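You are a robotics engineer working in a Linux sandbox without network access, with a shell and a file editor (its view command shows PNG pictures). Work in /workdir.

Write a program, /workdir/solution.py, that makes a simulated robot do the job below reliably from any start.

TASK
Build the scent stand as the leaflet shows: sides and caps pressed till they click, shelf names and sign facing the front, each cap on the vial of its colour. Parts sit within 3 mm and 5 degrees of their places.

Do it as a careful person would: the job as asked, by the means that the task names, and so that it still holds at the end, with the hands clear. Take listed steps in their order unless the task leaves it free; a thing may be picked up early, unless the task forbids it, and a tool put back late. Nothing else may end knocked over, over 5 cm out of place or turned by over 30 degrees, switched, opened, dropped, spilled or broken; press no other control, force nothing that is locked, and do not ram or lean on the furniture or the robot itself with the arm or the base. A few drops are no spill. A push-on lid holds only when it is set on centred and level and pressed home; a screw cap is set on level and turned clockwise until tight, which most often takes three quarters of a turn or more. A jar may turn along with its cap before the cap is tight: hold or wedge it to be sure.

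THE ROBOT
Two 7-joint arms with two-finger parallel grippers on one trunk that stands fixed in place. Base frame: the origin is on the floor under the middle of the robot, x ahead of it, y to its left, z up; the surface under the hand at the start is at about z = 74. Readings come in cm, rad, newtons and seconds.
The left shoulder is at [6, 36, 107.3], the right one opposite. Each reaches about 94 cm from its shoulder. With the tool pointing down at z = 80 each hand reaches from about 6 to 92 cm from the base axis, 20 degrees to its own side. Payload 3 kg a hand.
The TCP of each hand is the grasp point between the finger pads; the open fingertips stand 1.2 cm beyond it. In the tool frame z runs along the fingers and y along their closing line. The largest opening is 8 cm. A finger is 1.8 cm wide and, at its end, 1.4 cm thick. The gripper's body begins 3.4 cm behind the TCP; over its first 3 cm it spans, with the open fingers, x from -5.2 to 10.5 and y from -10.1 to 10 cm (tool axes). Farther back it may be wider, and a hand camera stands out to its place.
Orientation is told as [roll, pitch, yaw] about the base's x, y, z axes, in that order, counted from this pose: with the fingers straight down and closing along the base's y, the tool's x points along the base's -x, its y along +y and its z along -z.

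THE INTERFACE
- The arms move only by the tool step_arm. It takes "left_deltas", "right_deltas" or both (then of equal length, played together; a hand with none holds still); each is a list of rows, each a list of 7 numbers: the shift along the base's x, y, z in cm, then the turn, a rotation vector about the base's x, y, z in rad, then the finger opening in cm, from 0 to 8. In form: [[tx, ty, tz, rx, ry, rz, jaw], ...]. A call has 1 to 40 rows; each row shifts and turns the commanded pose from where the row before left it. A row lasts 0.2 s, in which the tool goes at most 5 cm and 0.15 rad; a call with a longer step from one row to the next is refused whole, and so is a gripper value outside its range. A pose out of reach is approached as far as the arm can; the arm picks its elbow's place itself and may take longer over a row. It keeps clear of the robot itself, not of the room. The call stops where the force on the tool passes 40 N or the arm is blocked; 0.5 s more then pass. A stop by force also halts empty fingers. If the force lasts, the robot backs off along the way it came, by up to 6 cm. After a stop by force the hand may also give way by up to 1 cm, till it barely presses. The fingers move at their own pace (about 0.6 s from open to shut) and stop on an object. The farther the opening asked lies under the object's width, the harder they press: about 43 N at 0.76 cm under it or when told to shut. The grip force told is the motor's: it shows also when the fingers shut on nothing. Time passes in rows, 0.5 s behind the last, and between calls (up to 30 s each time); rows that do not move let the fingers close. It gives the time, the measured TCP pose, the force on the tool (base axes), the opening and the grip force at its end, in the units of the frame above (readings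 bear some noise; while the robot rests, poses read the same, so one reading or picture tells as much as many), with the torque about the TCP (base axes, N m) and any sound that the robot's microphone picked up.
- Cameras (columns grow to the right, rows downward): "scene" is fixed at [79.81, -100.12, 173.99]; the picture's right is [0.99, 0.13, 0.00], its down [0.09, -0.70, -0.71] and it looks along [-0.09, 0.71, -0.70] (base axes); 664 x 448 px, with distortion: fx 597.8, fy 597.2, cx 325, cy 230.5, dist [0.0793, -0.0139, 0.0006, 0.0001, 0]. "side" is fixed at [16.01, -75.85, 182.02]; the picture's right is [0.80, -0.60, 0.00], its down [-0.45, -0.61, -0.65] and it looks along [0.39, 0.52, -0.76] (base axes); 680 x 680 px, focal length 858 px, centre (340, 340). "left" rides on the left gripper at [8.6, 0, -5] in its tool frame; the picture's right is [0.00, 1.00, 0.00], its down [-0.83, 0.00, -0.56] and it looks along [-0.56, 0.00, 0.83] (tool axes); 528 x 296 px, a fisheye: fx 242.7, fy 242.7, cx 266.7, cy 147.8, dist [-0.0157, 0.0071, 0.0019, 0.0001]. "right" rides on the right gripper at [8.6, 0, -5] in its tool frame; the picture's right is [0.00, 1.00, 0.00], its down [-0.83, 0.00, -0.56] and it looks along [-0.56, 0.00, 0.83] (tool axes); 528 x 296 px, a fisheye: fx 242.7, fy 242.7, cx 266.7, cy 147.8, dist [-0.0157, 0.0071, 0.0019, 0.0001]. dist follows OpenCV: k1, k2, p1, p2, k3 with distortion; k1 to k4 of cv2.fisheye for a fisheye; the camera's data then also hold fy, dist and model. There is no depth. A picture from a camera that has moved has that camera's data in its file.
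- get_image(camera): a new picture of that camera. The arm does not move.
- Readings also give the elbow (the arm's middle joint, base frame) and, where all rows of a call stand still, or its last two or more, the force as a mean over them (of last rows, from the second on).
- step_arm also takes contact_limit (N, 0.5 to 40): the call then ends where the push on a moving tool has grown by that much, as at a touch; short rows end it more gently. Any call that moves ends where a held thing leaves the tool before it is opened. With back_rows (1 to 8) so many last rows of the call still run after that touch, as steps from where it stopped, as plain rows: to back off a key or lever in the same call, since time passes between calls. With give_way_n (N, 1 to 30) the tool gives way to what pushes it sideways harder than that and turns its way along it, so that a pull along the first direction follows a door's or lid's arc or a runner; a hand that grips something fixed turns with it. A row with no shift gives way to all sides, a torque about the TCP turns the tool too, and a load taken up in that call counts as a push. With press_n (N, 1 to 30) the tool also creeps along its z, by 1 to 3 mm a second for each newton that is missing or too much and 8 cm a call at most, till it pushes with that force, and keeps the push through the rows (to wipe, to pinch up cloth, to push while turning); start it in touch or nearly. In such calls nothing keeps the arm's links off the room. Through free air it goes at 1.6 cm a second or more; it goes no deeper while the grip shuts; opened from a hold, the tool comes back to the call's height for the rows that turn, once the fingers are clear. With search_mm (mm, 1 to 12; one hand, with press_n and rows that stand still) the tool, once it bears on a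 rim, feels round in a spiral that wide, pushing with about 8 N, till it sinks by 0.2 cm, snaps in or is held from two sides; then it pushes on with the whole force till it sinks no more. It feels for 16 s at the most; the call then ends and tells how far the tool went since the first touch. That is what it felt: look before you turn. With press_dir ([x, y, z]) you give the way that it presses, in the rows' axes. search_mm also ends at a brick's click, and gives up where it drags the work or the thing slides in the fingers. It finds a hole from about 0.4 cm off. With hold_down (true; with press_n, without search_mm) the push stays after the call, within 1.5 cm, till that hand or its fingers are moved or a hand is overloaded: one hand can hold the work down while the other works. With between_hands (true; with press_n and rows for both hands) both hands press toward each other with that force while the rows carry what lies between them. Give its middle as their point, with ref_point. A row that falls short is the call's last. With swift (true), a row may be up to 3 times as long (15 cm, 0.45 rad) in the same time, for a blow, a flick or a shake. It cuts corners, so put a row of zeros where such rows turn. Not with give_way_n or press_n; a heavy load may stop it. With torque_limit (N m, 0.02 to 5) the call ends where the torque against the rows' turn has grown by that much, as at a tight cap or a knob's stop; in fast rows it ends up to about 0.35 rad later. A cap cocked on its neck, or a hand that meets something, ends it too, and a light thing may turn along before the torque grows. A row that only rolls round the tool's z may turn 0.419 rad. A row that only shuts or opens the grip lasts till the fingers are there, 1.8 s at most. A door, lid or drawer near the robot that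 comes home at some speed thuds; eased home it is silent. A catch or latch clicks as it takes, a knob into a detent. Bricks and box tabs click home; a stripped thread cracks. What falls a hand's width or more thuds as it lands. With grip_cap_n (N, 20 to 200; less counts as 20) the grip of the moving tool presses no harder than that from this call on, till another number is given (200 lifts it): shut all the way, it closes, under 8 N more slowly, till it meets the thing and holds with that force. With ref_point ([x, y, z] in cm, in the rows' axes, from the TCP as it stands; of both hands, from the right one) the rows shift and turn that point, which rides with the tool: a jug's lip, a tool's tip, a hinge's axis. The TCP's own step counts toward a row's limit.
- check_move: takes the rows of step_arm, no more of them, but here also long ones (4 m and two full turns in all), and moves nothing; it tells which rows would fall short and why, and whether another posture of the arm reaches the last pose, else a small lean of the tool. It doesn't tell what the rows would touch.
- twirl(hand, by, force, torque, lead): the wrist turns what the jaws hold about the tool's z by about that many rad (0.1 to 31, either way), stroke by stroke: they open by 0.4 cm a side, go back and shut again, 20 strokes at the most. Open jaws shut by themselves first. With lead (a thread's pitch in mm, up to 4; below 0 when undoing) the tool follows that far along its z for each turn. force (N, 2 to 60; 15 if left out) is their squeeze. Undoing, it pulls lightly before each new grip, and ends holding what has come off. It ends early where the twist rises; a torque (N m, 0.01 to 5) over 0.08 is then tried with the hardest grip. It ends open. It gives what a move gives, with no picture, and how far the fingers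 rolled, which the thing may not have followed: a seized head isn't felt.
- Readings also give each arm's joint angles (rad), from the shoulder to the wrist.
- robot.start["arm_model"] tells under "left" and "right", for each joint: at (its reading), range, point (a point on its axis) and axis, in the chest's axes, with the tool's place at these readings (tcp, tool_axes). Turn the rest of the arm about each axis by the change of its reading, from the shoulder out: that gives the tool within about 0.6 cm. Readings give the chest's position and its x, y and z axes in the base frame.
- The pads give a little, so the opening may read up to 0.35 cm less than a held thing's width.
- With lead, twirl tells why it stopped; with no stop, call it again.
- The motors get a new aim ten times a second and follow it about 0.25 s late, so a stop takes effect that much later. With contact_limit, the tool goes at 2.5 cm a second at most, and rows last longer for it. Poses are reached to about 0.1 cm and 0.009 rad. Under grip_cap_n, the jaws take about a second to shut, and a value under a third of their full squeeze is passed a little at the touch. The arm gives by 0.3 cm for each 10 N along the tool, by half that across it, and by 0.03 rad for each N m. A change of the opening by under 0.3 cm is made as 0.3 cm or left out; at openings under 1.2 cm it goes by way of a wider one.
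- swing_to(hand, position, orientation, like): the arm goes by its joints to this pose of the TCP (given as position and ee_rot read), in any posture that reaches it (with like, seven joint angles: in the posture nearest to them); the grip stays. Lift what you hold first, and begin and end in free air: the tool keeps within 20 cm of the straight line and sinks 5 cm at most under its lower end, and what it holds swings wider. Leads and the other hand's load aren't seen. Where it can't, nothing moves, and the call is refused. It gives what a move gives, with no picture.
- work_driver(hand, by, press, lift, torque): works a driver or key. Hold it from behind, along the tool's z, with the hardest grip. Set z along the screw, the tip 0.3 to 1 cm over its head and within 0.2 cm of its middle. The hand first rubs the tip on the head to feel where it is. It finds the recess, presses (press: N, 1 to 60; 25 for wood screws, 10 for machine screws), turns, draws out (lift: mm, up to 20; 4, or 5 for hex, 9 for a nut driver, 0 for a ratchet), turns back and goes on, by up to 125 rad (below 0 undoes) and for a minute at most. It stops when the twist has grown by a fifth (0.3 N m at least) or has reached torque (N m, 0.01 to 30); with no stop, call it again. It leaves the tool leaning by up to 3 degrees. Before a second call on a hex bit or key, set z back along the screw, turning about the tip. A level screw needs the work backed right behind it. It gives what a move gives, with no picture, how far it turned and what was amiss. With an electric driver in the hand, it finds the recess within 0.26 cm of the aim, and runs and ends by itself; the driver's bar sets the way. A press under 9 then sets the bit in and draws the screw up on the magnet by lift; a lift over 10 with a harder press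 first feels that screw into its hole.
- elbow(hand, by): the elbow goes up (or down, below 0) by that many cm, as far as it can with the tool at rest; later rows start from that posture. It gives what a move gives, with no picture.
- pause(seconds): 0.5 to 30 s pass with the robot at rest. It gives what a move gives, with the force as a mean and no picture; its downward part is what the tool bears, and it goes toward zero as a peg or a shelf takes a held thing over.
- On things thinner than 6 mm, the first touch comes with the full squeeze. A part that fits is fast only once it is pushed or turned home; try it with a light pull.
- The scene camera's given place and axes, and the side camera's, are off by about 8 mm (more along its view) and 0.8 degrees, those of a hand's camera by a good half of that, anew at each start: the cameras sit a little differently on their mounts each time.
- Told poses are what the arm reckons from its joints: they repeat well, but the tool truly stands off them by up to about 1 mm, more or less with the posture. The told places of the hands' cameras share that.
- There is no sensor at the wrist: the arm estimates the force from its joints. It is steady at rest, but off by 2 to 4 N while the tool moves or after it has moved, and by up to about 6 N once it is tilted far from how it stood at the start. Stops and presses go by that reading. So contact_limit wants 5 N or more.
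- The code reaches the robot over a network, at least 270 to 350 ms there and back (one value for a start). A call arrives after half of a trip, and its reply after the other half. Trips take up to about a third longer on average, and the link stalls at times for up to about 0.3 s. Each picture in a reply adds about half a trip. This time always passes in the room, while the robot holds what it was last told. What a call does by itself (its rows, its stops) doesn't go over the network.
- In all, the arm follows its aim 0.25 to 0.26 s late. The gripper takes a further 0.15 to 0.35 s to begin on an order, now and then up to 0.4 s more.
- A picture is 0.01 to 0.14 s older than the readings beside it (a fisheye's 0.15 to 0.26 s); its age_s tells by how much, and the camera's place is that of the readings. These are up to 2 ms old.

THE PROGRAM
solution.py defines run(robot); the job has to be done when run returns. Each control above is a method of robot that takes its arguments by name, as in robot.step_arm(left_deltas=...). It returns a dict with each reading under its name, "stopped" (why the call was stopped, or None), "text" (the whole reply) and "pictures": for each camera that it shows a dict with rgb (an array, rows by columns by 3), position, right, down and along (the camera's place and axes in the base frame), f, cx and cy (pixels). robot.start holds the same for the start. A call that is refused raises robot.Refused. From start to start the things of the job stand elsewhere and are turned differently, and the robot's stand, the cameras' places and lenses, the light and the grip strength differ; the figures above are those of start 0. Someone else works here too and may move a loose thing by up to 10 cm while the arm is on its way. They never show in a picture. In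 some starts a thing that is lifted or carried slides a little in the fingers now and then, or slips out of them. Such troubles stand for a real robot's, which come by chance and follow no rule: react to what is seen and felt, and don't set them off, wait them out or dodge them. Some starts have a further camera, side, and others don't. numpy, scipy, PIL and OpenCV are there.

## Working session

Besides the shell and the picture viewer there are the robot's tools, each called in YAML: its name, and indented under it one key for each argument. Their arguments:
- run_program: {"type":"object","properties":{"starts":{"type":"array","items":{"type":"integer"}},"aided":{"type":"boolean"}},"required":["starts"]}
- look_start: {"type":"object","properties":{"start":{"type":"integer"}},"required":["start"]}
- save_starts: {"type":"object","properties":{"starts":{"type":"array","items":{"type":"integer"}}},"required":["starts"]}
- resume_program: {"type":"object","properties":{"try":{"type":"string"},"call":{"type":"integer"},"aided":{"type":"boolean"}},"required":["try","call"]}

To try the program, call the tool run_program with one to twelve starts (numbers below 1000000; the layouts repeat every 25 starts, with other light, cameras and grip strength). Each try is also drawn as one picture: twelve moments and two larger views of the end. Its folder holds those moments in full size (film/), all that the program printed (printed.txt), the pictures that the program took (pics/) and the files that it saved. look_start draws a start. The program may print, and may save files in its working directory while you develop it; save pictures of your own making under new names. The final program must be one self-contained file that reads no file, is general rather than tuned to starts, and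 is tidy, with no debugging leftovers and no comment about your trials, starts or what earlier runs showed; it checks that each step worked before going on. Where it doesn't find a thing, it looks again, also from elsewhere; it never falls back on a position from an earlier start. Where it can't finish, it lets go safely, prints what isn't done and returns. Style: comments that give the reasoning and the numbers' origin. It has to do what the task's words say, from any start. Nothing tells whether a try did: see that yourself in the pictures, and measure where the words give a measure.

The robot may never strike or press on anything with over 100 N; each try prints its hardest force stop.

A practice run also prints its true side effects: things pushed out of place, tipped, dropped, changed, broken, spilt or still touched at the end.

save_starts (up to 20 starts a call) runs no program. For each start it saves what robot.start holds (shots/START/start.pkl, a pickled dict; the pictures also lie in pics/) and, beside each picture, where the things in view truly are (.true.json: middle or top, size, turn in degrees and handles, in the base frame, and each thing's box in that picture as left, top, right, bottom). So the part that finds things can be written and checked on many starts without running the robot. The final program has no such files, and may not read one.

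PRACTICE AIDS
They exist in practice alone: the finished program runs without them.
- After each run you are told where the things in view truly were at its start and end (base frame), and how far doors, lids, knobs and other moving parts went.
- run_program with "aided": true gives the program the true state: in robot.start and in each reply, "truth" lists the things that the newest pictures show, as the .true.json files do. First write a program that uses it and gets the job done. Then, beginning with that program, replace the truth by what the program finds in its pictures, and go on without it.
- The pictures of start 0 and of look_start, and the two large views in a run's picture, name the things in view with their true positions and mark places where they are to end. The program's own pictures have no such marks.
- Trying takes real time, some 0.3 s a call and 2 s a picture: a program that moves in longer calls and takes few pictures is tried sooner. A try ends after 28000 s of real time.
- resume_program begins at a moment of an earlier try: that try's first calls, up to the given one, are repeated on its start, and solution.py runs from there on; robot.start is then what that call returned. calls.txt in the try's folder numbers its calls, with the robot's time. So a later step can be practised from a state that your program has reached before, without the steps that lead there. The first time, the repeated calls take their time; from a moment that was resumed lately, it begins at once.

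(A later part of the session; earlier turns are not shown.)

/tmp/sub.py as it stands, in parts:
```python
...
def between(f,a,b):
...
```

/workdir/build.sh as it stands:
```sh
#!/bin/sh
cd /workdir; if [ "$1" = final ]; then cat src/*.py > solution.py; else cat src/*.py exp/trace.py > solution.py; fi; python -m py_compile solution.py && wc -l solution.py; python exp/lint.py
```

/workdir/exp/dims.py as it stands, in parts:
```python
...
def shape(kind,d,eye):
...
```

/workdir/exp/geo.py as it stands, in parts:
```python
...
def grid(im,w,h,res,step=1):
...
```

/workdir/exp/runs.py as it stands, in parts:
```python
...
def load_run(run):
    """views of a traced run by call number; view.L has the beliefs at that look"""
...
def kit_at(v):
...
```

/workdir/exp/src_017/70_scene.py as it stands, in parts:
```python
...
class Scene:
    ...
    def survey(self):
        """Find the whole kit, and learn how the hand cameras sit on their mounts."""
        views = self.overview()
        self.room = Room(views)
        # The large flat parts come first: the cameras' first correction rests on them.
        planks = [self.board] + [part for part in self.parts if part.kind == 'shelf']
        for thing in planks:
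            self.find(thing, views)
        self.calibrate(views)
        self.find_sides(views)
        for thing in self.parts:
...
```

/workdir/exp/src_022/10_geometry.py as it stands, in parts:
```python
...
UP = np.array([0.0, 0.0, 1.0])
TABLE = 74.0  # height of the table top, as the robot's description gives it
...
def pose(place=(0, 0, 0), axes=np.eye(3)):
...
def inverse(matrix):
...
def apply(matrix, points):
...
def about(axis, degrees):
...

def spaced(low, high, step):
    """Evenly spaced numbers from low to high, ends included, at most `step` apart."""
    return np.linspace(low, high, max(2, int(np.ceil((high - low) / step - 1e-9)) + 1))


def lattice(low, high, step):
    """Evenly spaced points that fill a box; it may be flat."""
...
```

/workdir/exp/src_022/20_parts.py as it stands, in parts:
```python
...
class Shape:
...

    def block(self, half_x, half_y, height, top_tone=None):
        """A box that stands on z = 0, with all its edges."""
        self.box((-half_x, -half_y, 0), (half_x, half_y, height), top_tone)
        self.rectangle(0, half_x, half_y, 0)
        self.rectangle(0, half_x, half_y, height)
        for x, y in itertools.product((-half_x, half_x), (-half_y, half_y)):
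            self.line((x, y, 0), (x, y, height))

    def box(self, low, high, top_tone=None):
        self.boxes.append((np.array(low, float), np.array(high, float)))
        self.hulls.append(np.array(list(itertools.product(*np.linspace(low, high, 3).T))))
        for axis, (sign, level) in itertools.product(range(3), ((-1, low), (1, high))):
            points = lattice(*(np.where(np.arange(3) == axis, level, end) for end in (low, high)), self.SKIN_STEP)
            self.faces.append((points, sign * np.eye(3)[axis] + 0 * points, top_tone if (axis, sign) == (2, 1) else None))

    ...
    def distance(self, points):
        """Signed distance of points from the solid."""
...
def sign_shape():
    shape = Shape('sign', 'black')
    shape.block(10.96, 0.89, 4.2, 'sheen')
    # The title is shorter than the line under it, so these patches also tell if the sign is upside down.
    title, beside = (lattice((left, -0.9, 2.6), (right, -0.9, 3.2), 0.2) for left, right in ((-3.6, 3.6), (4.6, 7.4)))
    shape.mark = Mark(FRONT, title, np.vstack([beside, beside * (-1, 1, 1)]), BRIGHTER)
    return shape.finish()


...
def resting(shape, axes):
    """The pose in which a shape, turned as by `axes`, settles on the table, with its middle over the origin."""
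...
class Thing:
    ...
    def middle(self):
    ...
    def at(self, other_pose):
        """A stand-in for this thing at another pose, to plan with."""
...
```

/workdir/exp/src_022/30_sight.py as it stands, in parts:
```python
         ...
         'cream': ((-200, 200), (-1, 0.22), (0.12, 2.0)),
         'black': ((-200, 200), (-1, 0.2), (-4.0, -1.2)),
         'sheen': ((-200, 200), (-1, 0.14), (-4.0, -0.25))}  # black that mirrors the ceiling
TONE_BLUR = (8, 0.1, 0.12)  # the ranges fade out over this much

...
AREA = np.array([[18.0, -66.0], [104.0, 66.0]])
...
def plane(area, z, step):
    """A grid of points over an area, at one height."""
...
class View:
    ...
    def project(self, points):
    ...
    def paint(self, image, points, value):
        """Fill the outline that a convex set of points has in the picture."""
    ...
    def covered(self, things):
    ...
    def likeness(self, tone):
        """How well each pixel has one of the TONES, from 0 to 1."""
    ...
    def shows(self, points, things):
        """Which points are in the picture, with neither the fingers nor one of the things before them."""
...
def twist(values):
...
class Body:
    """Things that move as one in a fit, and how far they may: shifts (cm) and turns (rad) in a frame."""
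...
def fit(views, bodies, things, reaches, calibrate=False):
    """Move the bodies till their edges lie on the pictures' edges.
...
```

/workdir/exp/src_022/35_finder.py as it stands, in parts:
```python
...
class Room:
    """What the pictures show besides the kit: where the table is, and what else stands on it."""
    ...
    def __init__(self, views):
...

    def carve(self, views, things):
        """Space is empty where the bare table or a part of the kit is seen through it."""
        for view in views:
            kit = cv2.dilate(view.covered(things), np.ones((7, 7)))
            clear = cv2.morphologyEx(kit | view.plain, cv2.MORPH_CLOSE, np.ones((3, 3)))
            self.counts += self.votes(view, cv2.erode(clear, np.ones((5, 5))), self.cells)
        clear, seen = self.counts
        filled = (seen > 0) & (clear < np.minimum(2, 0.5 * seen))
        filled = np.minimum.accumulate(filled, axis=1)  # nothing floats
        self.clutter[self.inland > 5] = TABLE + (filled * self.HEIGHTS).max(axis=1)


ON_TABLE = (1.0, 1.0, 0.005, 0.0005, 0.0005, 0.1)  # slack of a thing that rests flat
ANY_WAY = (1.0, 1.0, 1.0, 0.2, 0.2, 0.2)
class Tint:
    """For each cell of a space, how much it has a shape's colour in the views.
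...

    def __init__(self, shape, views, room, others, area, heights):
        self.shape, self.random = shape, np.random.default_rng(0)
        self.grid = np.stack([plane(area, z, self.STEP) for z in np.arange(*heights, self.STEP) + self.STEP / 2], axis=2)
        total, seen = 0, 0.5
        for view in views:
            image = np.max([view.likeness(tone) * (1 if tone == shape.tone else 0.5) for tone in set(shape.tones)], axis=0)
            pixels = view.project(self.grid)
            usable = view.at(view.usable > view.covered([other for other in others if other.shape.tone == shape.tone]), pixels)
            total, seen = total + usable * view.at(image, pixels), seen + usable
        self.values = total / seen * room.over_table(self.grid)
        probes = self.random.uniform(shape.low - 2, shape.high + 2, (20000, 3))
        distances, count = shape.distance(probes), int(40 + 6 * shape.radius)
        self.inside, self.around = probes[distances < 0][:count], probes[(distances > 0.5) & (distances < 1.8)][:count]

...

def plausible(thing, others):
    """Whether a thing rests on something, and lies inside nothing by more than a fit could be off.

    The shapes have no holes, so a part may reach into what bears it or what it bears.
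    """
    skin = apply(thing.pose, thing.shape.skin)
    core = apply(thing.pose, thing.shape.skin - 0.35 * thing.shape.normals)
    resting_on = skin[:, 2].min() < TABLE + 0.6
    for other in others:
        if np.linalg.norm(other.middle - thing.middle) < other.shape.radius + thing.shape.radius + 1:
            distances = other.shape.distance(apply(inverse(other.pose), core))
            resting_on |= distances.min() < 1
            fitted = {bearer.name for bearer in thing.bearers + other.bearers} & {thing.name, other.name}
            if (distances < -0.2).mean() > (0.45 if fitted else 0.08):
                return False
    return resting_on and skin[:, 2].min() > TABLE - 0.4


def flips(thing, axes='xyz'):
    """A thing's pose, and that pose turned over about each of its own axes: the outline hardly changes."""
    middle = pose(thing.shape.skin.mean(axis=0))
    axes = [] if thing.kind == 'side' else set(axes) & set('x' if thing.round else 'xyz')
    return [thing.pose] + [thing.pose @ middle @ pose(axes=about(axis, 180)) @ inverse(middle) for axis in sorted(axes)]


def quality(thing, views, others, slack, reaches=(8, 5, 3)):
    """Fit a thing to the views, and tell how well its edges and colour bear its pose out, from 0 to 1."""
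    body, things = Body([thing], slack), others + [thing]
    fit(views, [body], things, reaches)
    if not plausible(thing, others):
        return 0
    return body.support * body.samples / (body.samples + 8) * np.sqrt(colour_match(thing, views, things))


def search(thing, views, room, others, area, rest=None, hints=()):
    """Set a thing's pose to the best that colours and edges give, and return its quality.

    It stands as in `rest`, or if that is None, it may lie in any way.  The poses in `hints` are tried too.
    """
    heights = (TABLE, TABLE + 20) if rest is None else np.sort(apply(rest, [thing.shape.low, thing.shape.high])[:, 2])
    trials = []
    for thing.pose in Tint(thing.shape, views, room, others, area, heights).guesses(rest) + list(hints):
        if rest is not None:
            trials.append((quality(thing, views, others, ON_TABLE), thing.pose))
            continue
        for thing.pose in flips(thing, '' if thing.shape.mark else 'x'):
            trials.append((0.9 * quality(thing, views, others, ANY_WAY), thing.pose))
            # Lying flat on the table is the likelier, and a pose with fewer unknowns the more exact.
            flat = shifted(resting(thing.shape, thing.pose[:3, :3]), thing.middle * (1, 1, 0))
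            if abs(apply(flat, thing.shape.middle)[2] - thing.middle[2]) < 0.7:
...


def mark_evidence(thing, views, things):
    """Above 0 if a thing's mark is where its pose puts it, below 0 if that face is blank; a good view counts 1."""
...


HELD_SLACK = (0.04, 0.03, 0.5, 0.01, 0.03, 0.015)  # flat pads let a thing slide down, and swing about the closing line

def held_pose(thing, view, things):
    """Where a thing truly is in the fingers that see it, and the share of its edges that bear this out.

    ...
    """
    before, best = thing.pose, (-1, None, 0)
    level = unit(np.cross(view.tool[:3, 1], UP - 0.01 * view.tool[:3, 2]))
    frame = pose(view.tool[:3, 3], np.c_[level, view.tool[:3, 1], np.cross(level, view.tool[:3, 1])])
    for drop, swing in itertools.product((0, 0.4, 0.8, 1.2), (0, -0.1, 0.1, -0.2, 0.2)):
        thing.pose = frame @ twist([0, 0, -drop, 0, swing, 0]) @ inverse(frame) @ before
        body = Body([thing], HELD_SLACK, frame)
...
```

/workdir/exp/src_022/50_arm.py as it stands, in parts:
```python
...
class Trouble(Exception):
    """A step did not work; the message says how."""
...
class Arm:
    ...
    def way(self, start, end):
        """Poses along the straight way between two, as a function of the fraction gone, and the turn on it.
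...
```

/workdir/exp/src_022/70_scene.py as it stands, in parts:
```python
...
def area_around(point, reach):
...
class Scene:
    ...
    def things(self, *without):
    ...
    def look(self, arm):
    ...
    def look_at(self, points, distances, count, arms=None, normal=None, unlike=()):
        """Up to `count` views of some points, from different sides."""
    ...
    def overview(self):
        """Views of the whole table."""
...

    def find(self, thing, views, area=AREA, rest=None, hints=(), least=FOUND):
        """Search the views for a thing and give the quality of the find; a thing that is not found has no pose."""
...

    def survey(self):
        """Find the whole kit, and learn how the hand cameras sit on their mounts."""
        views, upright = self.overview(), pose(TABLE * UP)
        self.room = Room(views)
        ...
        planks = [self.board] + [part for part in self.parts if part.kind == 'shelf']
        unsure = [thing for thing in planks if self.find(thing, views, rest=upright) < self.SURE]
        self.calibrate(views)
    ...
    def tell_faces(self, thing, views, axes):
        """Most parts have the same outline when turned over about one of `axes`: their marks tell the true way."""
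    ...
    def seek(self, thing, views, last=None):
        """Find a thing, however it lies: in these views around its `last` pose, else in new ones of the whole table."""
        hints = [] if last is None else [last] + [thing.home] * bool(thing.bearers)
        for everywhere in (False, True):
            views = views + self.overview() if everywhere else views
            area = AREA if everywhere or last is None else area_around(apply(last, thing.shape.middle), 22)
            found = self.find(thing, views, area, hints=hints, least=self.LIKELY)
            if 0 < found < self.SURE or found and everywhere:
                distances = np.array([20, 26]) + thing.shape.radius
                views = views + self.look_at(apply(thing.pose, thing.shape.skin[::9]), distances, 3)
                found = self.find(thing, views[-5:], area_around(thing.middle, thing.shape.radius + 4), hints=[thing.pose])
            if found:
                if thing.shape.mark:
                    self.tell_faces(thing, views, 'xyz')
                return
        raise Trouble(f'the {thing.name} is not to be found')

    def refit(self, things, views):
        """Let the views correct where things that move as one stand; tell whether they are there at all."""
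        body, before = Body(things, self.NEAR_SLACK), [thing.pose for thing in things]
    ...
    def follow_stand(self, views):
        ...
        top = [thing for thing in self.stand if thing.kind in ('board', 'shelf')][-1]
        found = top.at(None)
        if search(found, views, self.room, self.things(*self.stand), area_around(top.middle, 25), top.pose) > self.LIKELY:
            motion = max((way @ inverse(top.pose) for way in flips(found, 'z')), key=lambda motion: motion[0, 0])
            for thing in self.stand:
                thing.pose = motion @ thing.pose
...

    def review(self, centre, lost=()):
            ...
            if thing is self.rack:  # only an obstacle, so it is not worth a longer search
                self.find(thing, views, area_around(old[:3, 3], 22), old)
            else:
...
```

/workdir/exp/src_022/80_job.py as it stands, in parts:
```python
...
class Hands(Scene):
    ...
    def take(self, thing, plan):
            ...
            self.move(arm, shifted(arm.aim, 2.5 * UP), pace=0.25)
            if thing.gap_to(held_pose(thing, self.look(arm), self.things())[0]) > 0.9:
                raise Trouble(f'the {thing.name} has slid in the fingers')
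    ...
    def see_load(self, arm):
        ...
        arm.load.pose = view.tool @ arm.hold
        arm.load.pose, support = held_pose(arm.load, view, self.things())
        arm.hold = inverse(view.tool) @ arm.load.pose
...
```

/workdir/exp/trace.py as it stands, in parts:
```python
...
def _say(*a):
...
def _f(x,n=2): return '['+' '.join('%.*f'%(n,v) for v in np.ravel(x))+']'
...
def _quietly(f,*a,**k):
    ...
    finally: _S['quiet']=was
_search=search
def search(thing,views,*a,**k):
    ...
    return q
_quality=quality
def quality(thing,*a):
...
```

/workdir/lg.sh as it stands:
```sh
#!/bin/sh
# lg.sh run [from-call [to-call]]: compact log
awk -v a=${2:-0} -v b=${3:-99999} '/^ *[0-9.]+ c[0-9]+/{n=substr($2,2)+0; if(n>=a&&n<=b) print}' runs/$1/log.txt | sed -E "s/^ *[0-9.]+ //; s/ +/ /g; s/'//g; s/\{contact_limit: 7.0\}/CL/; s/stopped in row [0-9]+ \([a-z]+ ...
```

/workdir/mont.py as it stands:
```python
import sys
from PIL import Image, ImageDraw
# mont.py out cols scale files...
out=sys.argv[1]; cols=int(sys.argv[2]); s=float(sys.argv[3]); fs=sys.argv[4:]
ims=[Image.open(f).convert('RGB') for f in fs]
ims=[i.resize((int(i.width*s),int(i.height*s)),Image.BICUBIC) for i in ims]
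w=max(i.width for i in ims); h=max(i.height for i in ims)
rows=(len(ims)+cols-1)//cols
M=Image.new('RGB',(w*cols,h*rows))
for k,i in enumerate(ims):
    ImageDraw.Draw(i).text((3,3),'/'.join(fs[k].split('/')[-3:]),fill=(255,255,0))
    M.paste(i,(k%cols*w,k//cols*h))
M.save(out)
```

```bash
cd /workdir && export W=150; ./lg.sh 022_start7 411 428 | grep -v relax; echo; ./lg.sh 022_start7 43 112 | grep -E "search|marks|!!|take|seek"; echo; ./lg.sh 022_start15 55 215 | grep -E "search|marks|!!|take|seek"
```

```text
c411 r [67.16 -36.24 78.00] F [.2 1.8 2.7] open 2.88 
c413 held 413 yellow vial [0 0 0] [0 0 0] s.58
c413 insert right 1.00 h-22 l-20 > h175 l-20 grip[.2 0 4.0][66 -5 84]
c415 held 415 yellow vial [0 0 -.02] [-.1 10.9 0] s.49
c415 fit 415 board+ [-.13 -.04 .01] [.1 .1 .2] s.95/.92 n431
c415 fit 415 cream shelf [0 -.02 .01] [0 0 .3] s.99/.98 n105
c417 held 417 yellow vial [.01 .03 -.04] [.3 -11.4 .3] s.57
c417 fit 417 board+ [0 -.10 -.11] [0 0 .1] s.93/.86 n323
c417 fit 417 cream shelf [0 0 0] [0 0 .1] s.95/.95 n40
c419 held 419 yellow vial [0 0 0] [0 0 0] s.56
c419 fit 419 board+ [.03 .04 .04] [0 0 -.1] s.92/.78 n245
c419 fit 419 cream shelf [0 .00 0] [0 .0 0] s.00/.00 n0
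c421 r CL [65.53 -5.05 88.29] F [-2.9 .1 1.5] open 2.88 
c422 r {P8, gw2} [65.54 -5.04 88.29] F [-3.5 -.9 8.3] open 2.88 
c423 r [65.52 -5.05 88.29] F [-2.2 .4 .2] open 4.28 
c426 fit 426 board+ [-.01 -.02 -.02] [0 .1 0] s.85/.73 n450
c426 fit 426 yellow vial [.11 -.08 -.04] [.2 .1 0] s.70/.58 n23
c426 take green vial right .80 h-109 l-15 > h176 l-15 grip[.1 0 4.0][65 -13 84]

c45 !! take the sign slipped out of the fingers
c56 seek sign 
c56 search sign 0 [41.7 -25.2 92.1] up[0 -.8 .6] views [50, 52, 54, 56]
c77 search sign .58 [23.3 -5.8 77.5] up[-.2 .7 -.7] views [66, 69, 71, 73, 75, 77]
c83 search sign .03 [23.1 -5.4 77.6] up[-.1 .7 -.7] views [75, 77, 79, 81, 83]
c83 !! seek the sign is not to be found
c96 seek sign 
c96 search sign .50 [22.2 -.6 76.7] up[-.1 .9 -.4] views [88, 91, 93, 96]
c104 search sign .16 [22.4 -1.0 76.4] up[0 .9 -.4] views [93, 96, 99, 102, 104]

c61 !! set_down the sign slipped out of the fingers
c73 seek sign 
c73 search sign .37 [57.7 -17.8 76.0] up[0 -.1 1.0] views [66, 68, 70, 73]
c81 search sign .26 [57.6 -17.6 76.1] up[0 0 1.0] views [70, 73, 76, 79, 81]
c102 search sign 0 [28.6 -12.0 80.7] up[0 -.1 1.0] views [91, 94, 96, 98, 100, 102]
c102 !! seek the sign is not to be found
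c113 seek sign 
c113 search sign 0 [42.0 -23.8 89.0] up[.5 .8 .3] views [107, 109, 111, 113]
c135 search sign 0 [27.3 -7.9 78.8] up[0 -.1 1.0] views [124, 127, 129, 131, 133, 135]
c135 !! seek the sign is not to be found
c146 seek sign 
c146 search sign 0 [41.0 -24.6 88.5] up[.5 -.8 -.3] views [140, 142, 144, 146]
c168 search sign 0 [26.8 -11.5 78.7] up[0 -.2 1.0] views [157, 160, 162, 164, 166, 168]
c168 !! seek the sign is not to be found
c179 seek sign 
c179 search sign .37 [26.8 5.1 78.0] up[-.2 -.8 .5] views [173, 175, 177, 179]
c185 search sign .08 [28.3 -.1 85.0] up[1.0 0 .0] views [177, 179, 181, 183, 185]
c207 search sign .24 [57.8 -17.1 76.1] up[0 0 1.0] views [196, 199, 201, 203, 205, 207]
c214 search sign .32 [57.4 -17.4 76.2] up[0 -.1 1.0] views [205, 207, 209, 212, 214]
```

```bash
cd /workdir && export W=150; ./lg.sh 022_start7 104 190 | grep -E "search|marks|!!|take|seek" | head -12; python -m exp.t_crop 022_start15 57.6 -17.6 76 13 v/a.png 66 68 70 73 76 79; python -m exp.t_crop 022_start7 62 -23 76 13 v/b.png 50 52 54 56 66 69;  python mont.py v/m.png 1 1 v/a.png v/b.png
```

```text
c104 search sign .16 [22.4 -1.0 76.4] up[0 .9 -.4] views [93, 96, 99, 102, 104]
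c126 search sign .76 [62.0 -23.0 76.1] up[0 0 1.0] views [115, 118, 120, 122, 124, 126]
c134 search sign .72 [62.1 -23.1 76.1] up[0 0 1.0] views [124, 126, 129, 131, 134]
c134 marks {sign: [-.6, -5.2, -.5, 5.0]}
c134 take sign right 1.00 h-0 l-15 > h90 l-15 grip[3.0 0 3.6][40 0 74]
c149 take left side left 1.00 h2 l5 > h-5 l5 grip[0 7.8 12.4][62 -0 76]
c175 take right side left .80 h1 l5 > h-5 l5 grip[0 -2.4 3.8][61 -17 76]
```

View /workdir/v/m.png

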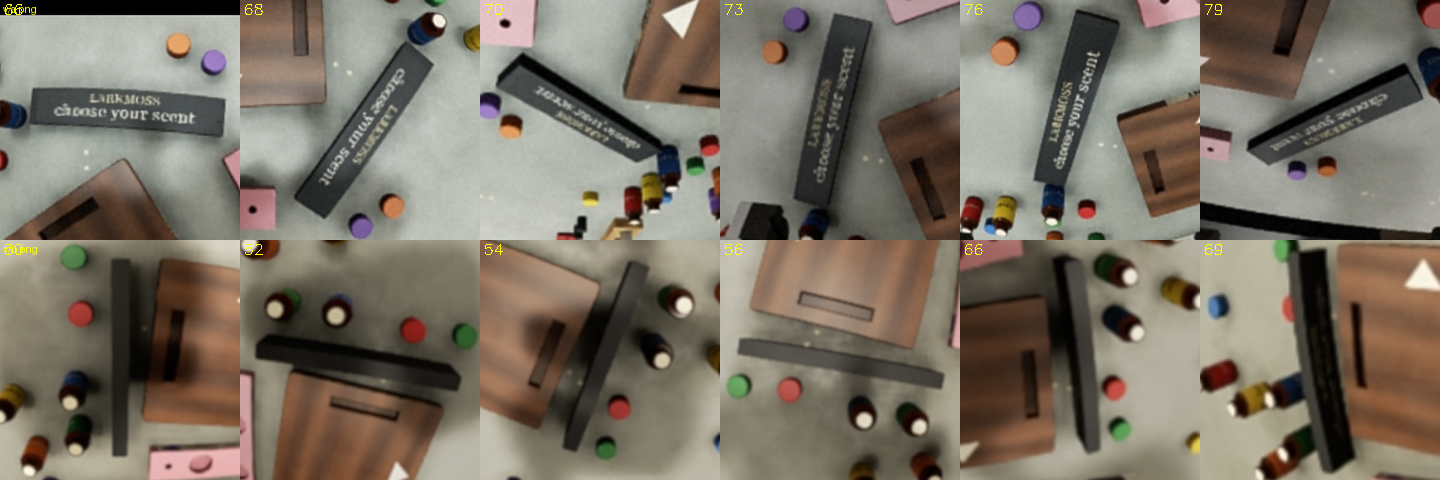

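```bash
cd /workdir && cat > exp/t_sheen.py <<'E'
from exp.runs import *
R={'top':[],'side':[],'around':[]}
for run in ['022_start%d'%k for k in (1,2,4,7,10,12,13,14,16,17,18)]:
    arms,V,D=load_run(run); n0=min(n for n in V if n>36); kit,things=kit_at(V[n0]); t=kit['sign']
    for n,v in V.items():
        if n>36: break
        h,s,b=v.tones
        for k,P in(('top',lattice((-9,0,4.2),(9,0,4.2),1)),('side',np.vstack([lattice((-10,y,.5),(10,y,.6),1) for y in(-.95,.95)])),('around',np.vstack([lattice((-9,y,0),(9,y,0),1) for y in(-2.2,2.2)]))):
            P=apply(t.pose,P+(0,0,.02)); S=v.shows(P,things)
            if S.sum()>8: R[k].append([np.median(v.at(x,v.project(P[S]))) for x in(s,b)])
for k,r in R.items(): r=np.array(r); print(k,len(r),'sat',np.percentile(r[:,0],[5,50,95]).round(2),'bright',np.percentile(r[:,1],[1,10,25,50,75,90,99]).round(2))
E
python -m exp.t_sheen
```

```text
top 143 sat [0.02 0.05 0.07] bright [-1.08 -0.82 -0.76 -0.67 -0.58 -0.5  -0.26]
side 156 sat [0.03 0.08 0.18] bright [-2.4  -2.24 -2.13 -1.86 -1.43 -0.97 -0.37]
around 133 sat [0.01 0.03 0.12] bright [-1.27 -0.42 -0.19 -0.09 -0.03  0.01  0.11]
```

```bash
cd /workdir && python - <<'E'
from exp.sub import *
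F='35_finder.py'
sub(F,'''    def carve(self, views, things):''','''    def table_in(self, view):
        """The pixels that look toward the table; beyond its edge are the dark floor and the robot."""
        mask = np.zeros_like(view.usable)
        view.paint(mask, self.grid[self.inland > 1], 1)
        return mask & view.usable

    def carve(self, views, things):''')
sub(F,between(F,"    def __init__(self, shape, views, room, others, area, heights):","        self.values = total"),
'''    def __init__(self, shape, views, room, others, area, heights):
        self.shape, self.random = shape, np.random.default_rng(0)
        levels = np.arange(min(heights), max(heights), self.STEP) + self.STEP / 2
        self.grid = np.stack([plane(area, z, self.STEP) for z in levels], axis=2)
        alike = [other for other in others if other.shape.tone == shape.tone]
        total, seen = 0, 0.5
        for view in views:
            image = np.max([view.likeness(tone) * (1 if tone == shape.tone else 0.5) for tone in set(shape.tones)], axis=0)
            pixels = view.project(self.grid)
            usable = view.at(room.table_in(view) > view.covered(alike), pixels)
            total, seen = total + usable * view.at(image, pixels), seen + usable
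''')
sub(F,between(F,"def plausible(","def flips("),'''def neighbours(thing, others):
    return [other for other in others
            if np.linalg.norm(other.middle - thing.middle) < other.shape.radius + thing.shape.radius + 1]


def overlap(thing, others):
    """Whether a thing lies inside the table or one of the others, by more than a fit could be off.

    The shapes have no holes, so a part may reach some way into what bears it or what it bears.
    """
    core = apply(thing.pose, thing.shape.skin - 0.35 * thing.shape.normals)
    for other in neighbours(thing, others):
        fitted = {bearer.name for bearer in thing.bearers + other.bearers} & {thing.name, other.name}
        if (other.shape.distance(apply(inverse(other.pose), core)) < -0.2).mean() > (0.45 if fitted else 0.08):
            return True
    return apply(thing.pose, thing.shape.skin)[:, 2].min() < TABLE - 0.4


def steady(thing, others):
    """Whether a thing's middle lies over the points where it touches the table or the others."""
    skin = apply(thing.pose, thing.shape.skin)
    borne = skin[:, 2] < TABLE + 0.45
    for other in neighbours(thing, others):
        borne |= other.shape.distance(apply(inverse(other.pose), skin)) < 0.5
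    footprint = np.float32(skin[borne, :2])
    return borne.any() and cv2.pointPolygonTest(cv2.convexHull(footprint), tuple(skin.mean(axis=0)[:2]), True) > -0.3


''')
sub(F,"    if not plausible(thing, others):","    if overlap(thing, others):")
sub(F,between(F,"def search(","def mark_evidence("),'''def search(thing, views, room, others, area, rest):
    """Where a thing is, if it stands as in `rest` but for a level move: the best quality, and the pose."""
    tint = Tint(thing.shape, views, room, others, area, apply(rest, thing.shape.skin)[:, 2])
    trials = [thing.at(guess) for guess in tint.guesses(rest)]
    return best_of([(quality(trial, views, others, ON_TABLE), trial.pose) for trial in trials])


def search_fallen(thing, views, room, others, area, hints):
    """The same for a thing that may lie in any way.  The poses in `hints` are tried too."""
    turns = [np.eye(3)] + ([about('y', 90), about('y', -90)] if thing.kind == 'side' else [about('x', 90)])
    finds = [search(thing, views, room, others, area, resting(thing.shape, axes)) for axes in turns]
    guesses = Tint(thing.shape, views, room, others, area, (TABLE, TABLE + 20)).guesses(None) + hints
    for trial in map(thing.at, guesses):
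        # Six unknowns fit anything a little better than three.  What looks unsteady may lean on something unknown.
        finds.append((quality(trial, views, others, ANY_WAY) * (0.9 if steady(trial, others) else 0.45), trial.pose))
    if thing.kind == 'vial':  # its colour alone hardly tells its ends apart
        for trial in [thing.at(flips(thing.at(find[1]))[1]) for find in sorted(finds, key=lambda find: -find[0])[:2] if find[0]]:
            finds.append((0.9 * quality(trial, views, others, ANY_WAY) * steady(trial, others), trial.pose))
    return best_of(finds)


''')
sub(F,"    for drop, swing in itertools.product((0, 0.4, 0.8, 1.2), (0, -0.1, 0.1, -0.2, 0.2)):","    for drop, swing in itertools.product((0, 0.4, 0.8, 1.2, 1.8), (0, -0.1, 0.1, -0.2, 0.2)):")
sub(F,"    before, best = thing.pose, (-1, None, 0)\n","    trials = []\n")
sub(F,between(F,"        thing.pose = frame @ twist([0, 0, -drop","\x00") if False else open('src/'+F).read()[open('src/'+F).read().index("        thing.pose = frame @ twist([0, 0, -drop"):],
'''        trial = thing.at(frame @ twist([0, 0, -drop, 0, swing, 0]) @ inverse(frame) @ thing.pose)
        body = Body([trial], HELD_SLACK, frame)
        fit([view], [body], others + [trial], (9, 5, 3))
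        gone = np.linalg.norm(apply(trial.pose, thing.shape.skin) - apply(thing.pose, thing.shape.skin), axis=1).mean()
        merit = (body.support + body.weakest) / 2 * body.samples / (body.samples + 5) - 0.25 * np.sqrt(gone)
        trials.append((merit + 1, (trial.pose if gone > 0.3 else thing.pose, body.support)))
    return best_of(trials)[1]


''')
sub(F,"def held_pose(thing, view, things):","def held_pose(thing, view, others):")
sub('10_geometry.py','''def spaced(low''','''def best_of(options):
    """Of pairs of a merit and something, the best; (0, None) if there is none."""
    return max(options, key=lambda option: option[0], default=(0, None))


def spaced(low''')
sub(F,"merit + 1, (trial","merit, (trial")
sub('30_sight.py',between('30_sight.py',"         'black':","TONE_BLUR"),"         'black': ((-200, 200), (-1, 0.2), (-4.0, -0.42))}  # facing up it mirrors the ceiling, and is only dark grey\n")
sub('20_parts.py',"shape.block(10.96, 0.89, 4.2, 'sheen')","shape.block(10.96, 0.89, 4.2)")
s=open('src/20_parts.py').read()
s=s.replace("def block(self, half_x, half_y, height, top_tone=None):","def block(self, half_x, half_y, height):").replace("(half_x, half_y, height), top_tone)","(half_x, half_y, height))").replace("def box(self, low, high, top_tone=None):","def box(self, low, high):").replace("+ 0 * points, top_tone if (axis, sign) == (2, 1) else None))","+ 0 * points, None))")
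open('src/20_parts.py','w').write(s)
G='70_scene.py'
sub(G,between(G,"    def find(self","    def survey("),'''    def find(self, thing, views, area=AREA):
        """Search the views for a thing that stands upright; give the quality.  One that is not found has no pose."""
        found, where = search(thing, views, self.room, self.things(thing), area, pose(TABLE * UP))
        thing.pose = where if found > self.FOUND else None
        return found * (found > self.FOUND)

''')
s=open('src/'+G).read()
s=s.replace(", rest=upright)",")").replace("views, upright = self.overview(), pose(TABLE * UP)","views = self.overview()").replace("self.find(thing, views, area_around(old[:3, 3], 22), old)","self.find(thing, views, area_around(old[:3, 3], 22))")
open('src/'+G,'w').write(s)
sub(G,between(G,"        hints = [] if last is None","        raise Trouble(f'the {thing.name} is not to be found')"),
'''        hints = [] if last is None else [last] + [thing.home] * bool(thing.bearers)
        others = self.things(thing)
        for everywhere in (False, True):
            views = views + self.overview() if everywhere else views
            area = AREA if everywhere or last is None else area_around(apply(last, thing.shape.middle), 22)
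            found, where = search_fallen(thing, views, self.room, others, area, hints)
            if found > self.LIKELY and (found < self.SURE or everywhere):
                thing.pose = where
                skin, reach = apply(where, thing.shape.skin), thing.shape.radius
                views = views + self.look_at(skin[::9], (20 + reach, 26 + reach), 3)
                found, where = search_fallen(thing, views[-5:], self.room, others, area_around(thing.middle, reach + 4), [where])
            thing.pose = where if found > self.FOUND else None
            if found > self.FOUND:
                if thing.shape.mark:
                    self.tell_faces(thing, views, 'xyz')
                return
''')
sub(G,between(G,"        found = top.at(None)","            for thing in self.stand:"),'''        found, where = search(top, views, self.room, self.things(*self.stand), area_around(top.middle, 25), top.pose)
        if found > self.LIKELY:
            motion = max((way @ inverse(top.pose) for way in flips(top.at(where), 'z')), key=lambda motion: motion[0, 0])
''')
H='80_job.py'
sub(H,"held_pose(thing, self.look(arm), self.things())[0]","held_pose(thing, self.look(arm), self.things(thing))[0]")
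sub(H,"held_pose(arm.load, view, self.things())","held_pose(arm.load, view, self.things(arm.load))")
# trace
f='exp/trace.py'; s=open(f).read()
a=s.index("_search=search"); b=s.index("_quality=quality")
s=s[:a]+'''def _traced_search(f):
    def g(thing,views,*a,**k):
        q,P=_quietly(f,thing,views,*a,**k)
        if not _S.get('quiet') and (q<.5 or _S['job'].planner): _say('  search',thing.name,'%.2f'%q,P is not None and _f(thing.at(P).middle,1)+' up'+_f(P[2,:3],1),'views',[v.number for v in views][-6:])
        return q,P
    return g
search=_traced_search(search); search_fallen=_traced_search(search_fallen)
'''+s[b:]
open(f,'w').write(s)
E
cat > exp/t_seek.py <<'E'
from exp.runs import *
import re
# replays every logged search of a fallen thing
for run in sys.argv[1:]:
    arms,V,D=load_run(run); room=Room([v for n,v in V.items() if n<23]); done=set()
    lines=open(f'runs/{run}/log.txt').read().split('\n'); prev=''
    for line in lines:
        m=re.search(r'c(\d+) +search (.*?) ([\d.]+) \[(.*?)\] up\[(.*?)\] views \[(.*)\]',line)
        if m and int(m[1])>36 and len(m[6].split(','))<5:
            views=[V[int(n)] for n in m[6].split(',')]; kit,things=kit_at(views[-1]); t=kit[m[2]]; others=[x for x in things if x is not t]
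            before=max(n for n in V if n<views[0].number and m[2] in V[n].L['poses']); last=V[before].L['poses'][m[2]]; t0=time.time()
            q,P=search_fallen(t,views,room,others,area_around(apply(last,t.shape.middle),22),[last,t.home])
            print(run[4:],m[1],m[2],'old',m[3],m[4],'up',m[5],'NEW %.2f'%q,P is not None and (t.at(P).middle.round(1),P[2,:3].round(1)),'%.0fs'%(time.time()-t0),flush=True)
E
(python -m exp.t_seek 022_start15 022_start7 022_start1 022_start18 > /tmp/a.txt 2>&1 & python -m exp.t_seek 022_start12 022_start13 022_start16 022_start14 022_start2 022_start4 > /tmp/b.txt 2>&1; wait); cat /tmp/a.txt /tmp/b.txt | sed -E 's/array//g; s/[][(),]//g; s/ +/ /g'
```

```text
start15 73 sign old 0.37 57.7 -17.8 76.0 up -0.0 -0.1 1.0 NEW 0.79 56.6 -18.6 74.9 0. 1. 0. 6s
start15 113 sign old 0.00 42.0 -23.8 89.0 up 0.5 0.8 0.3 NEW 0.81 56.6 -18.7 74.9 0. 1. 0. 6s
start15 146 sign old 0.00 41.0 -24.6 88.5 up 0.5 -0.8 -0.3 NEW 0.80 56.6 -18.7 74.9 0. 1. -0. 6s
start15 179 sign old 0.37 26.8 5.1 78.0 up -0.2 -0.8 0.5 NEW 0.81 56.6 -18.7 74.9 0. 1. -0. 5s
start15 224 purple cap old 0.52 45.3 -18.3 75.1 up -0.0 -0.2 -1.0 NEW 0.76 45.2 -18.4 74.9 -0. 0. 1. 2s
start15 276 right side old 0.17 68.7 35.3 81.9 up 0.0 0.0 1.0 NEW 0.18 67.3 35. 81.9 0. 0. 1. 9s
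start15 325 right side old 0.53 61.1 48.5 81.9 up -0.0 0.0 1.0 NEW 0.69 62.8 44.3 81.9 -0. 0. 1. 8s
start15 372 right side old 0.23 53.6 38.4 83.7 up 0.1 -1.0 0.0 NEW 0.18 70. 35.5 81.9 0. 0. 1. 9s
start15 416 right side old 0.55 39.5 -5.0 81.9 up -0.0 -0.0 1.0 NEW 0.62 39.5 -5.1 81.9 -0. 0. 1. 7s
start15 424 sign old 0.26 56.2 -19.3 76.1 up 0.0 0.0 1.0 NEW 0.79 56.7 -18.7 74.9 0. 1. -0. 7s
start15 578 sign old 0.79 57.4 20.0 76.1 up -0.0 -0.0 1.0 NEW 0.85 57.4 20. 76.1 -0. -0. 1. 6s
start15 602 sign old 0.67 58.1 19.9 76.1 up 0.0 -0.0 1.0 NEW 0.82 58.1 19.9 76.1 0. -0. 1. 6s
start7 56 sign old 0.00 41.7 -25.2 92.1 up -0.0 -0.8 0.6 NEW 0.74 62.1 -23. 76.1 0. 0. 1. 5s
start7 96 sign old 0.50 22.2 -0.6 76.7 up -0.1 0.9 -0.4 NEW 0.17 25. 13.3 74.9 0. 1. -0. 5s
start7 223 brown shelf old 0.70 55.0 -8.2 78.9 up 0.0 -0.0 1.0 NEW 0.69 55. -8.2 78.9 0. -0. 1. 7s
start7 248 brown shelf old 0.67 55.0 -8.2 78.5 up -0.0 0.0 1.0 NEW 0.67 55. -8.2 78.5 -0. 0. 1. 6s
start7 289 cream shelf old 0.73 63.7 7.2 74.9 up 0.0 -0.0 1.0 NEW 0.73 63.7 7.2 74.9 -0. 0. 1. 7s
start1 157 cream shelf old 0.78 78.6 7.4 74.9 up 0.0 -0.0 1.0 NEW 0.78 78.6 7.4 74.9 -0. 0. 1. 7s
start1 188 cream shelf old 0.57 76.4 9.0 74.9 up 0.0 -0.0 1.0 NEW 0.57 76.4 9. 74.9 -0. 0. 1. 6s
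start1 225 cream shelf old 0.80 57.5 17.5 74.9 up 0.0 -0.0 1.0 NEW 0.80 57.5 17.5 74.9 0. -0. 1. 7s
start18 188 cream shelf old 0.74 37.3 -5.0 74.9 up -0.0 -0.0 1.0 NEW 0.74 37.3 -5. 74.9 -0. -0. 1. 6s
start18 358 orange cap old 0.46 52.2 -23.8 74.9 up 0.0 -0.0 1.0 NEW 0.50 52.3 -23.8 74.9 0. -0. 1. 4s
start18 399 orange cap old 0.69 37.4 -7.6 74.9 up -0.0 -0.0 1.0 NEW 0.69 37.4 -7.6 74.9 -0. -0. 1. 3s
start18 458 red cap old 0.87 57.7 -24.4 74.9 up 0.0 0.0 1.0 NEW 0.87 57.7 -24.4 74.9 0. 0. 1. 3s
start12 91 right side old 0.74 60.0 12.0 82.7 up -0.0 -1.0 0.0 NEW 0.43 61.7 11.9 81.9 0. -0. 1. 7s
start12 115 right side old 0.73 37.6 15.0 81.9 up 0.0 0.0 1.0 NEW 0.73 37.6 15. 81.9 0. 0. 1. 7s
start12 171 pink shelf old 0.91 76.9 -9.2 74.9 up 0.0 -0.0 1.0 NEW 0.91 76.9 -9.2 74.9 -0. 0. 1. 5s
start12 214 cream shelf old 0.73 70.3 7.8 74.9 up 0.0 0.0 1.0 NEW 0.73 70.3 7.8 74.9 0. 0. 1. 7s
start12 480 green cap old 0.71 60.6 -32.4 74.9 up -0.0 0.0 -1.0 NEW 0.59 60.6 -32.4 75. -0. 0. -1. 2s
start12 512 green cap old 0.75 42.6 12.6 74.9 up 0.0 0.0 1.0 NEW 0.73 42.6 12.6 74.9 -0. 0. 1. 2s
start13 58 pink shelf old 0.89 45.4 8.0 74.9 up -0.0 0.0 1.0 NEW 0.00 False 4s
start13 149 brown shelf old 0.80 56.8 24.3 74.9 up 0.0 -0.0 1.0 NEW 0.80 56.8 24.3 74.9 0. -0. 1. 5s
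start13 172 brown shelf old 0.81 56.8 23.9 74.9 up -0.0 -0.0 1.0 NEW 0.81 56.8 23.9 74.9 -0. -0. 1. 5s
start13 197 brown shelf old 0.75 56.7 23.5 74.9 up 0.0 0.0 1.0 NEW 0.75 56.7 23.5 74.9 0. 0. 1. 5s
start13 279 sign old 0.12 37.8 -3.5 77.1 up 0.1 0.4 0.9 NEW 0.82 37.6 -5. 76.1 -0. -0. 1. 4s
start16 161 cream shelf old 0.60 72.4 26.2 74.9 up 0.0 0.0 1.0 NEW 0.60 72.4 26.2 74.9 0. 0. 1. 7s
start16 205 sign old 0.77 44.9 5.1 76.1 up 0.0 0.0 1.0 NEW 0.84 44.9 5.1 76.1 -0. -0. 1. 6s
start14 132 pink shelf old 0.81 47.6 -2.8 74.9 up -0.0 -0.0 1.0 NEW 0.81 47.6 -2.8 74.9 -0. -0. 1. 5s
start2 292 yellow vial old 0.00 68.2 -11.2 76.0 up 0.2 -1.0 -0.0 NEW 0.09 74.5 -31.2 75.5 -0. 1. 0. 5s
start2 388 blue cap old 0.89 77.3 -44.4 74.9 up 0.0 0.0 1.0 NEW 0.83 77.2 -44.4 74.9 -0. 0. 1. 2s
start4 355 green cap old 0.90 64.8 -19.9 74.9 up -0.0 -0.0 1.0 NEW 0.90 64.8 -19.9 74.9 0. 0. 1. 3s
```

```bash
cd /workdir && ls && wc -l src/*.py && cat build.sh && ls runs | tail -20
```

```text
__pycache__
build.sh
exp
lg.sh
mont.py
pics
resume.txt
runs
shots
solution.py
src
start0
sumry.sh
truth.py
up.py
v
   111 src/10_geometry.py
   292 src/20_parts.py
   101 src/25_gripper.py
   268 src/30_sight.py
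   258 src/35_finder.py
   216 src/50_arm.py
   284 src/60_planner.py
   224 src/70_scene.py
   339 src/80_job.py
  2093 total
#!/bin/sh
cd /workdir; if [ "$1" = final ]; then cat src/*.py > solution.py; else cat src/*.py exp/trace.py > solution.py; fi; python -m py_compile solution.py && wc -l solution.py; python exp/lint.py
017_start9
018_start12
019_start1
019_start3
019_start8
019_start9
020_start3
021_start3
022_start1
022_start10
022_start12
022_start13
022_start14
022_start15
022_start16
022_start17
022_start18
022_start2
022_start4
022_start7
```

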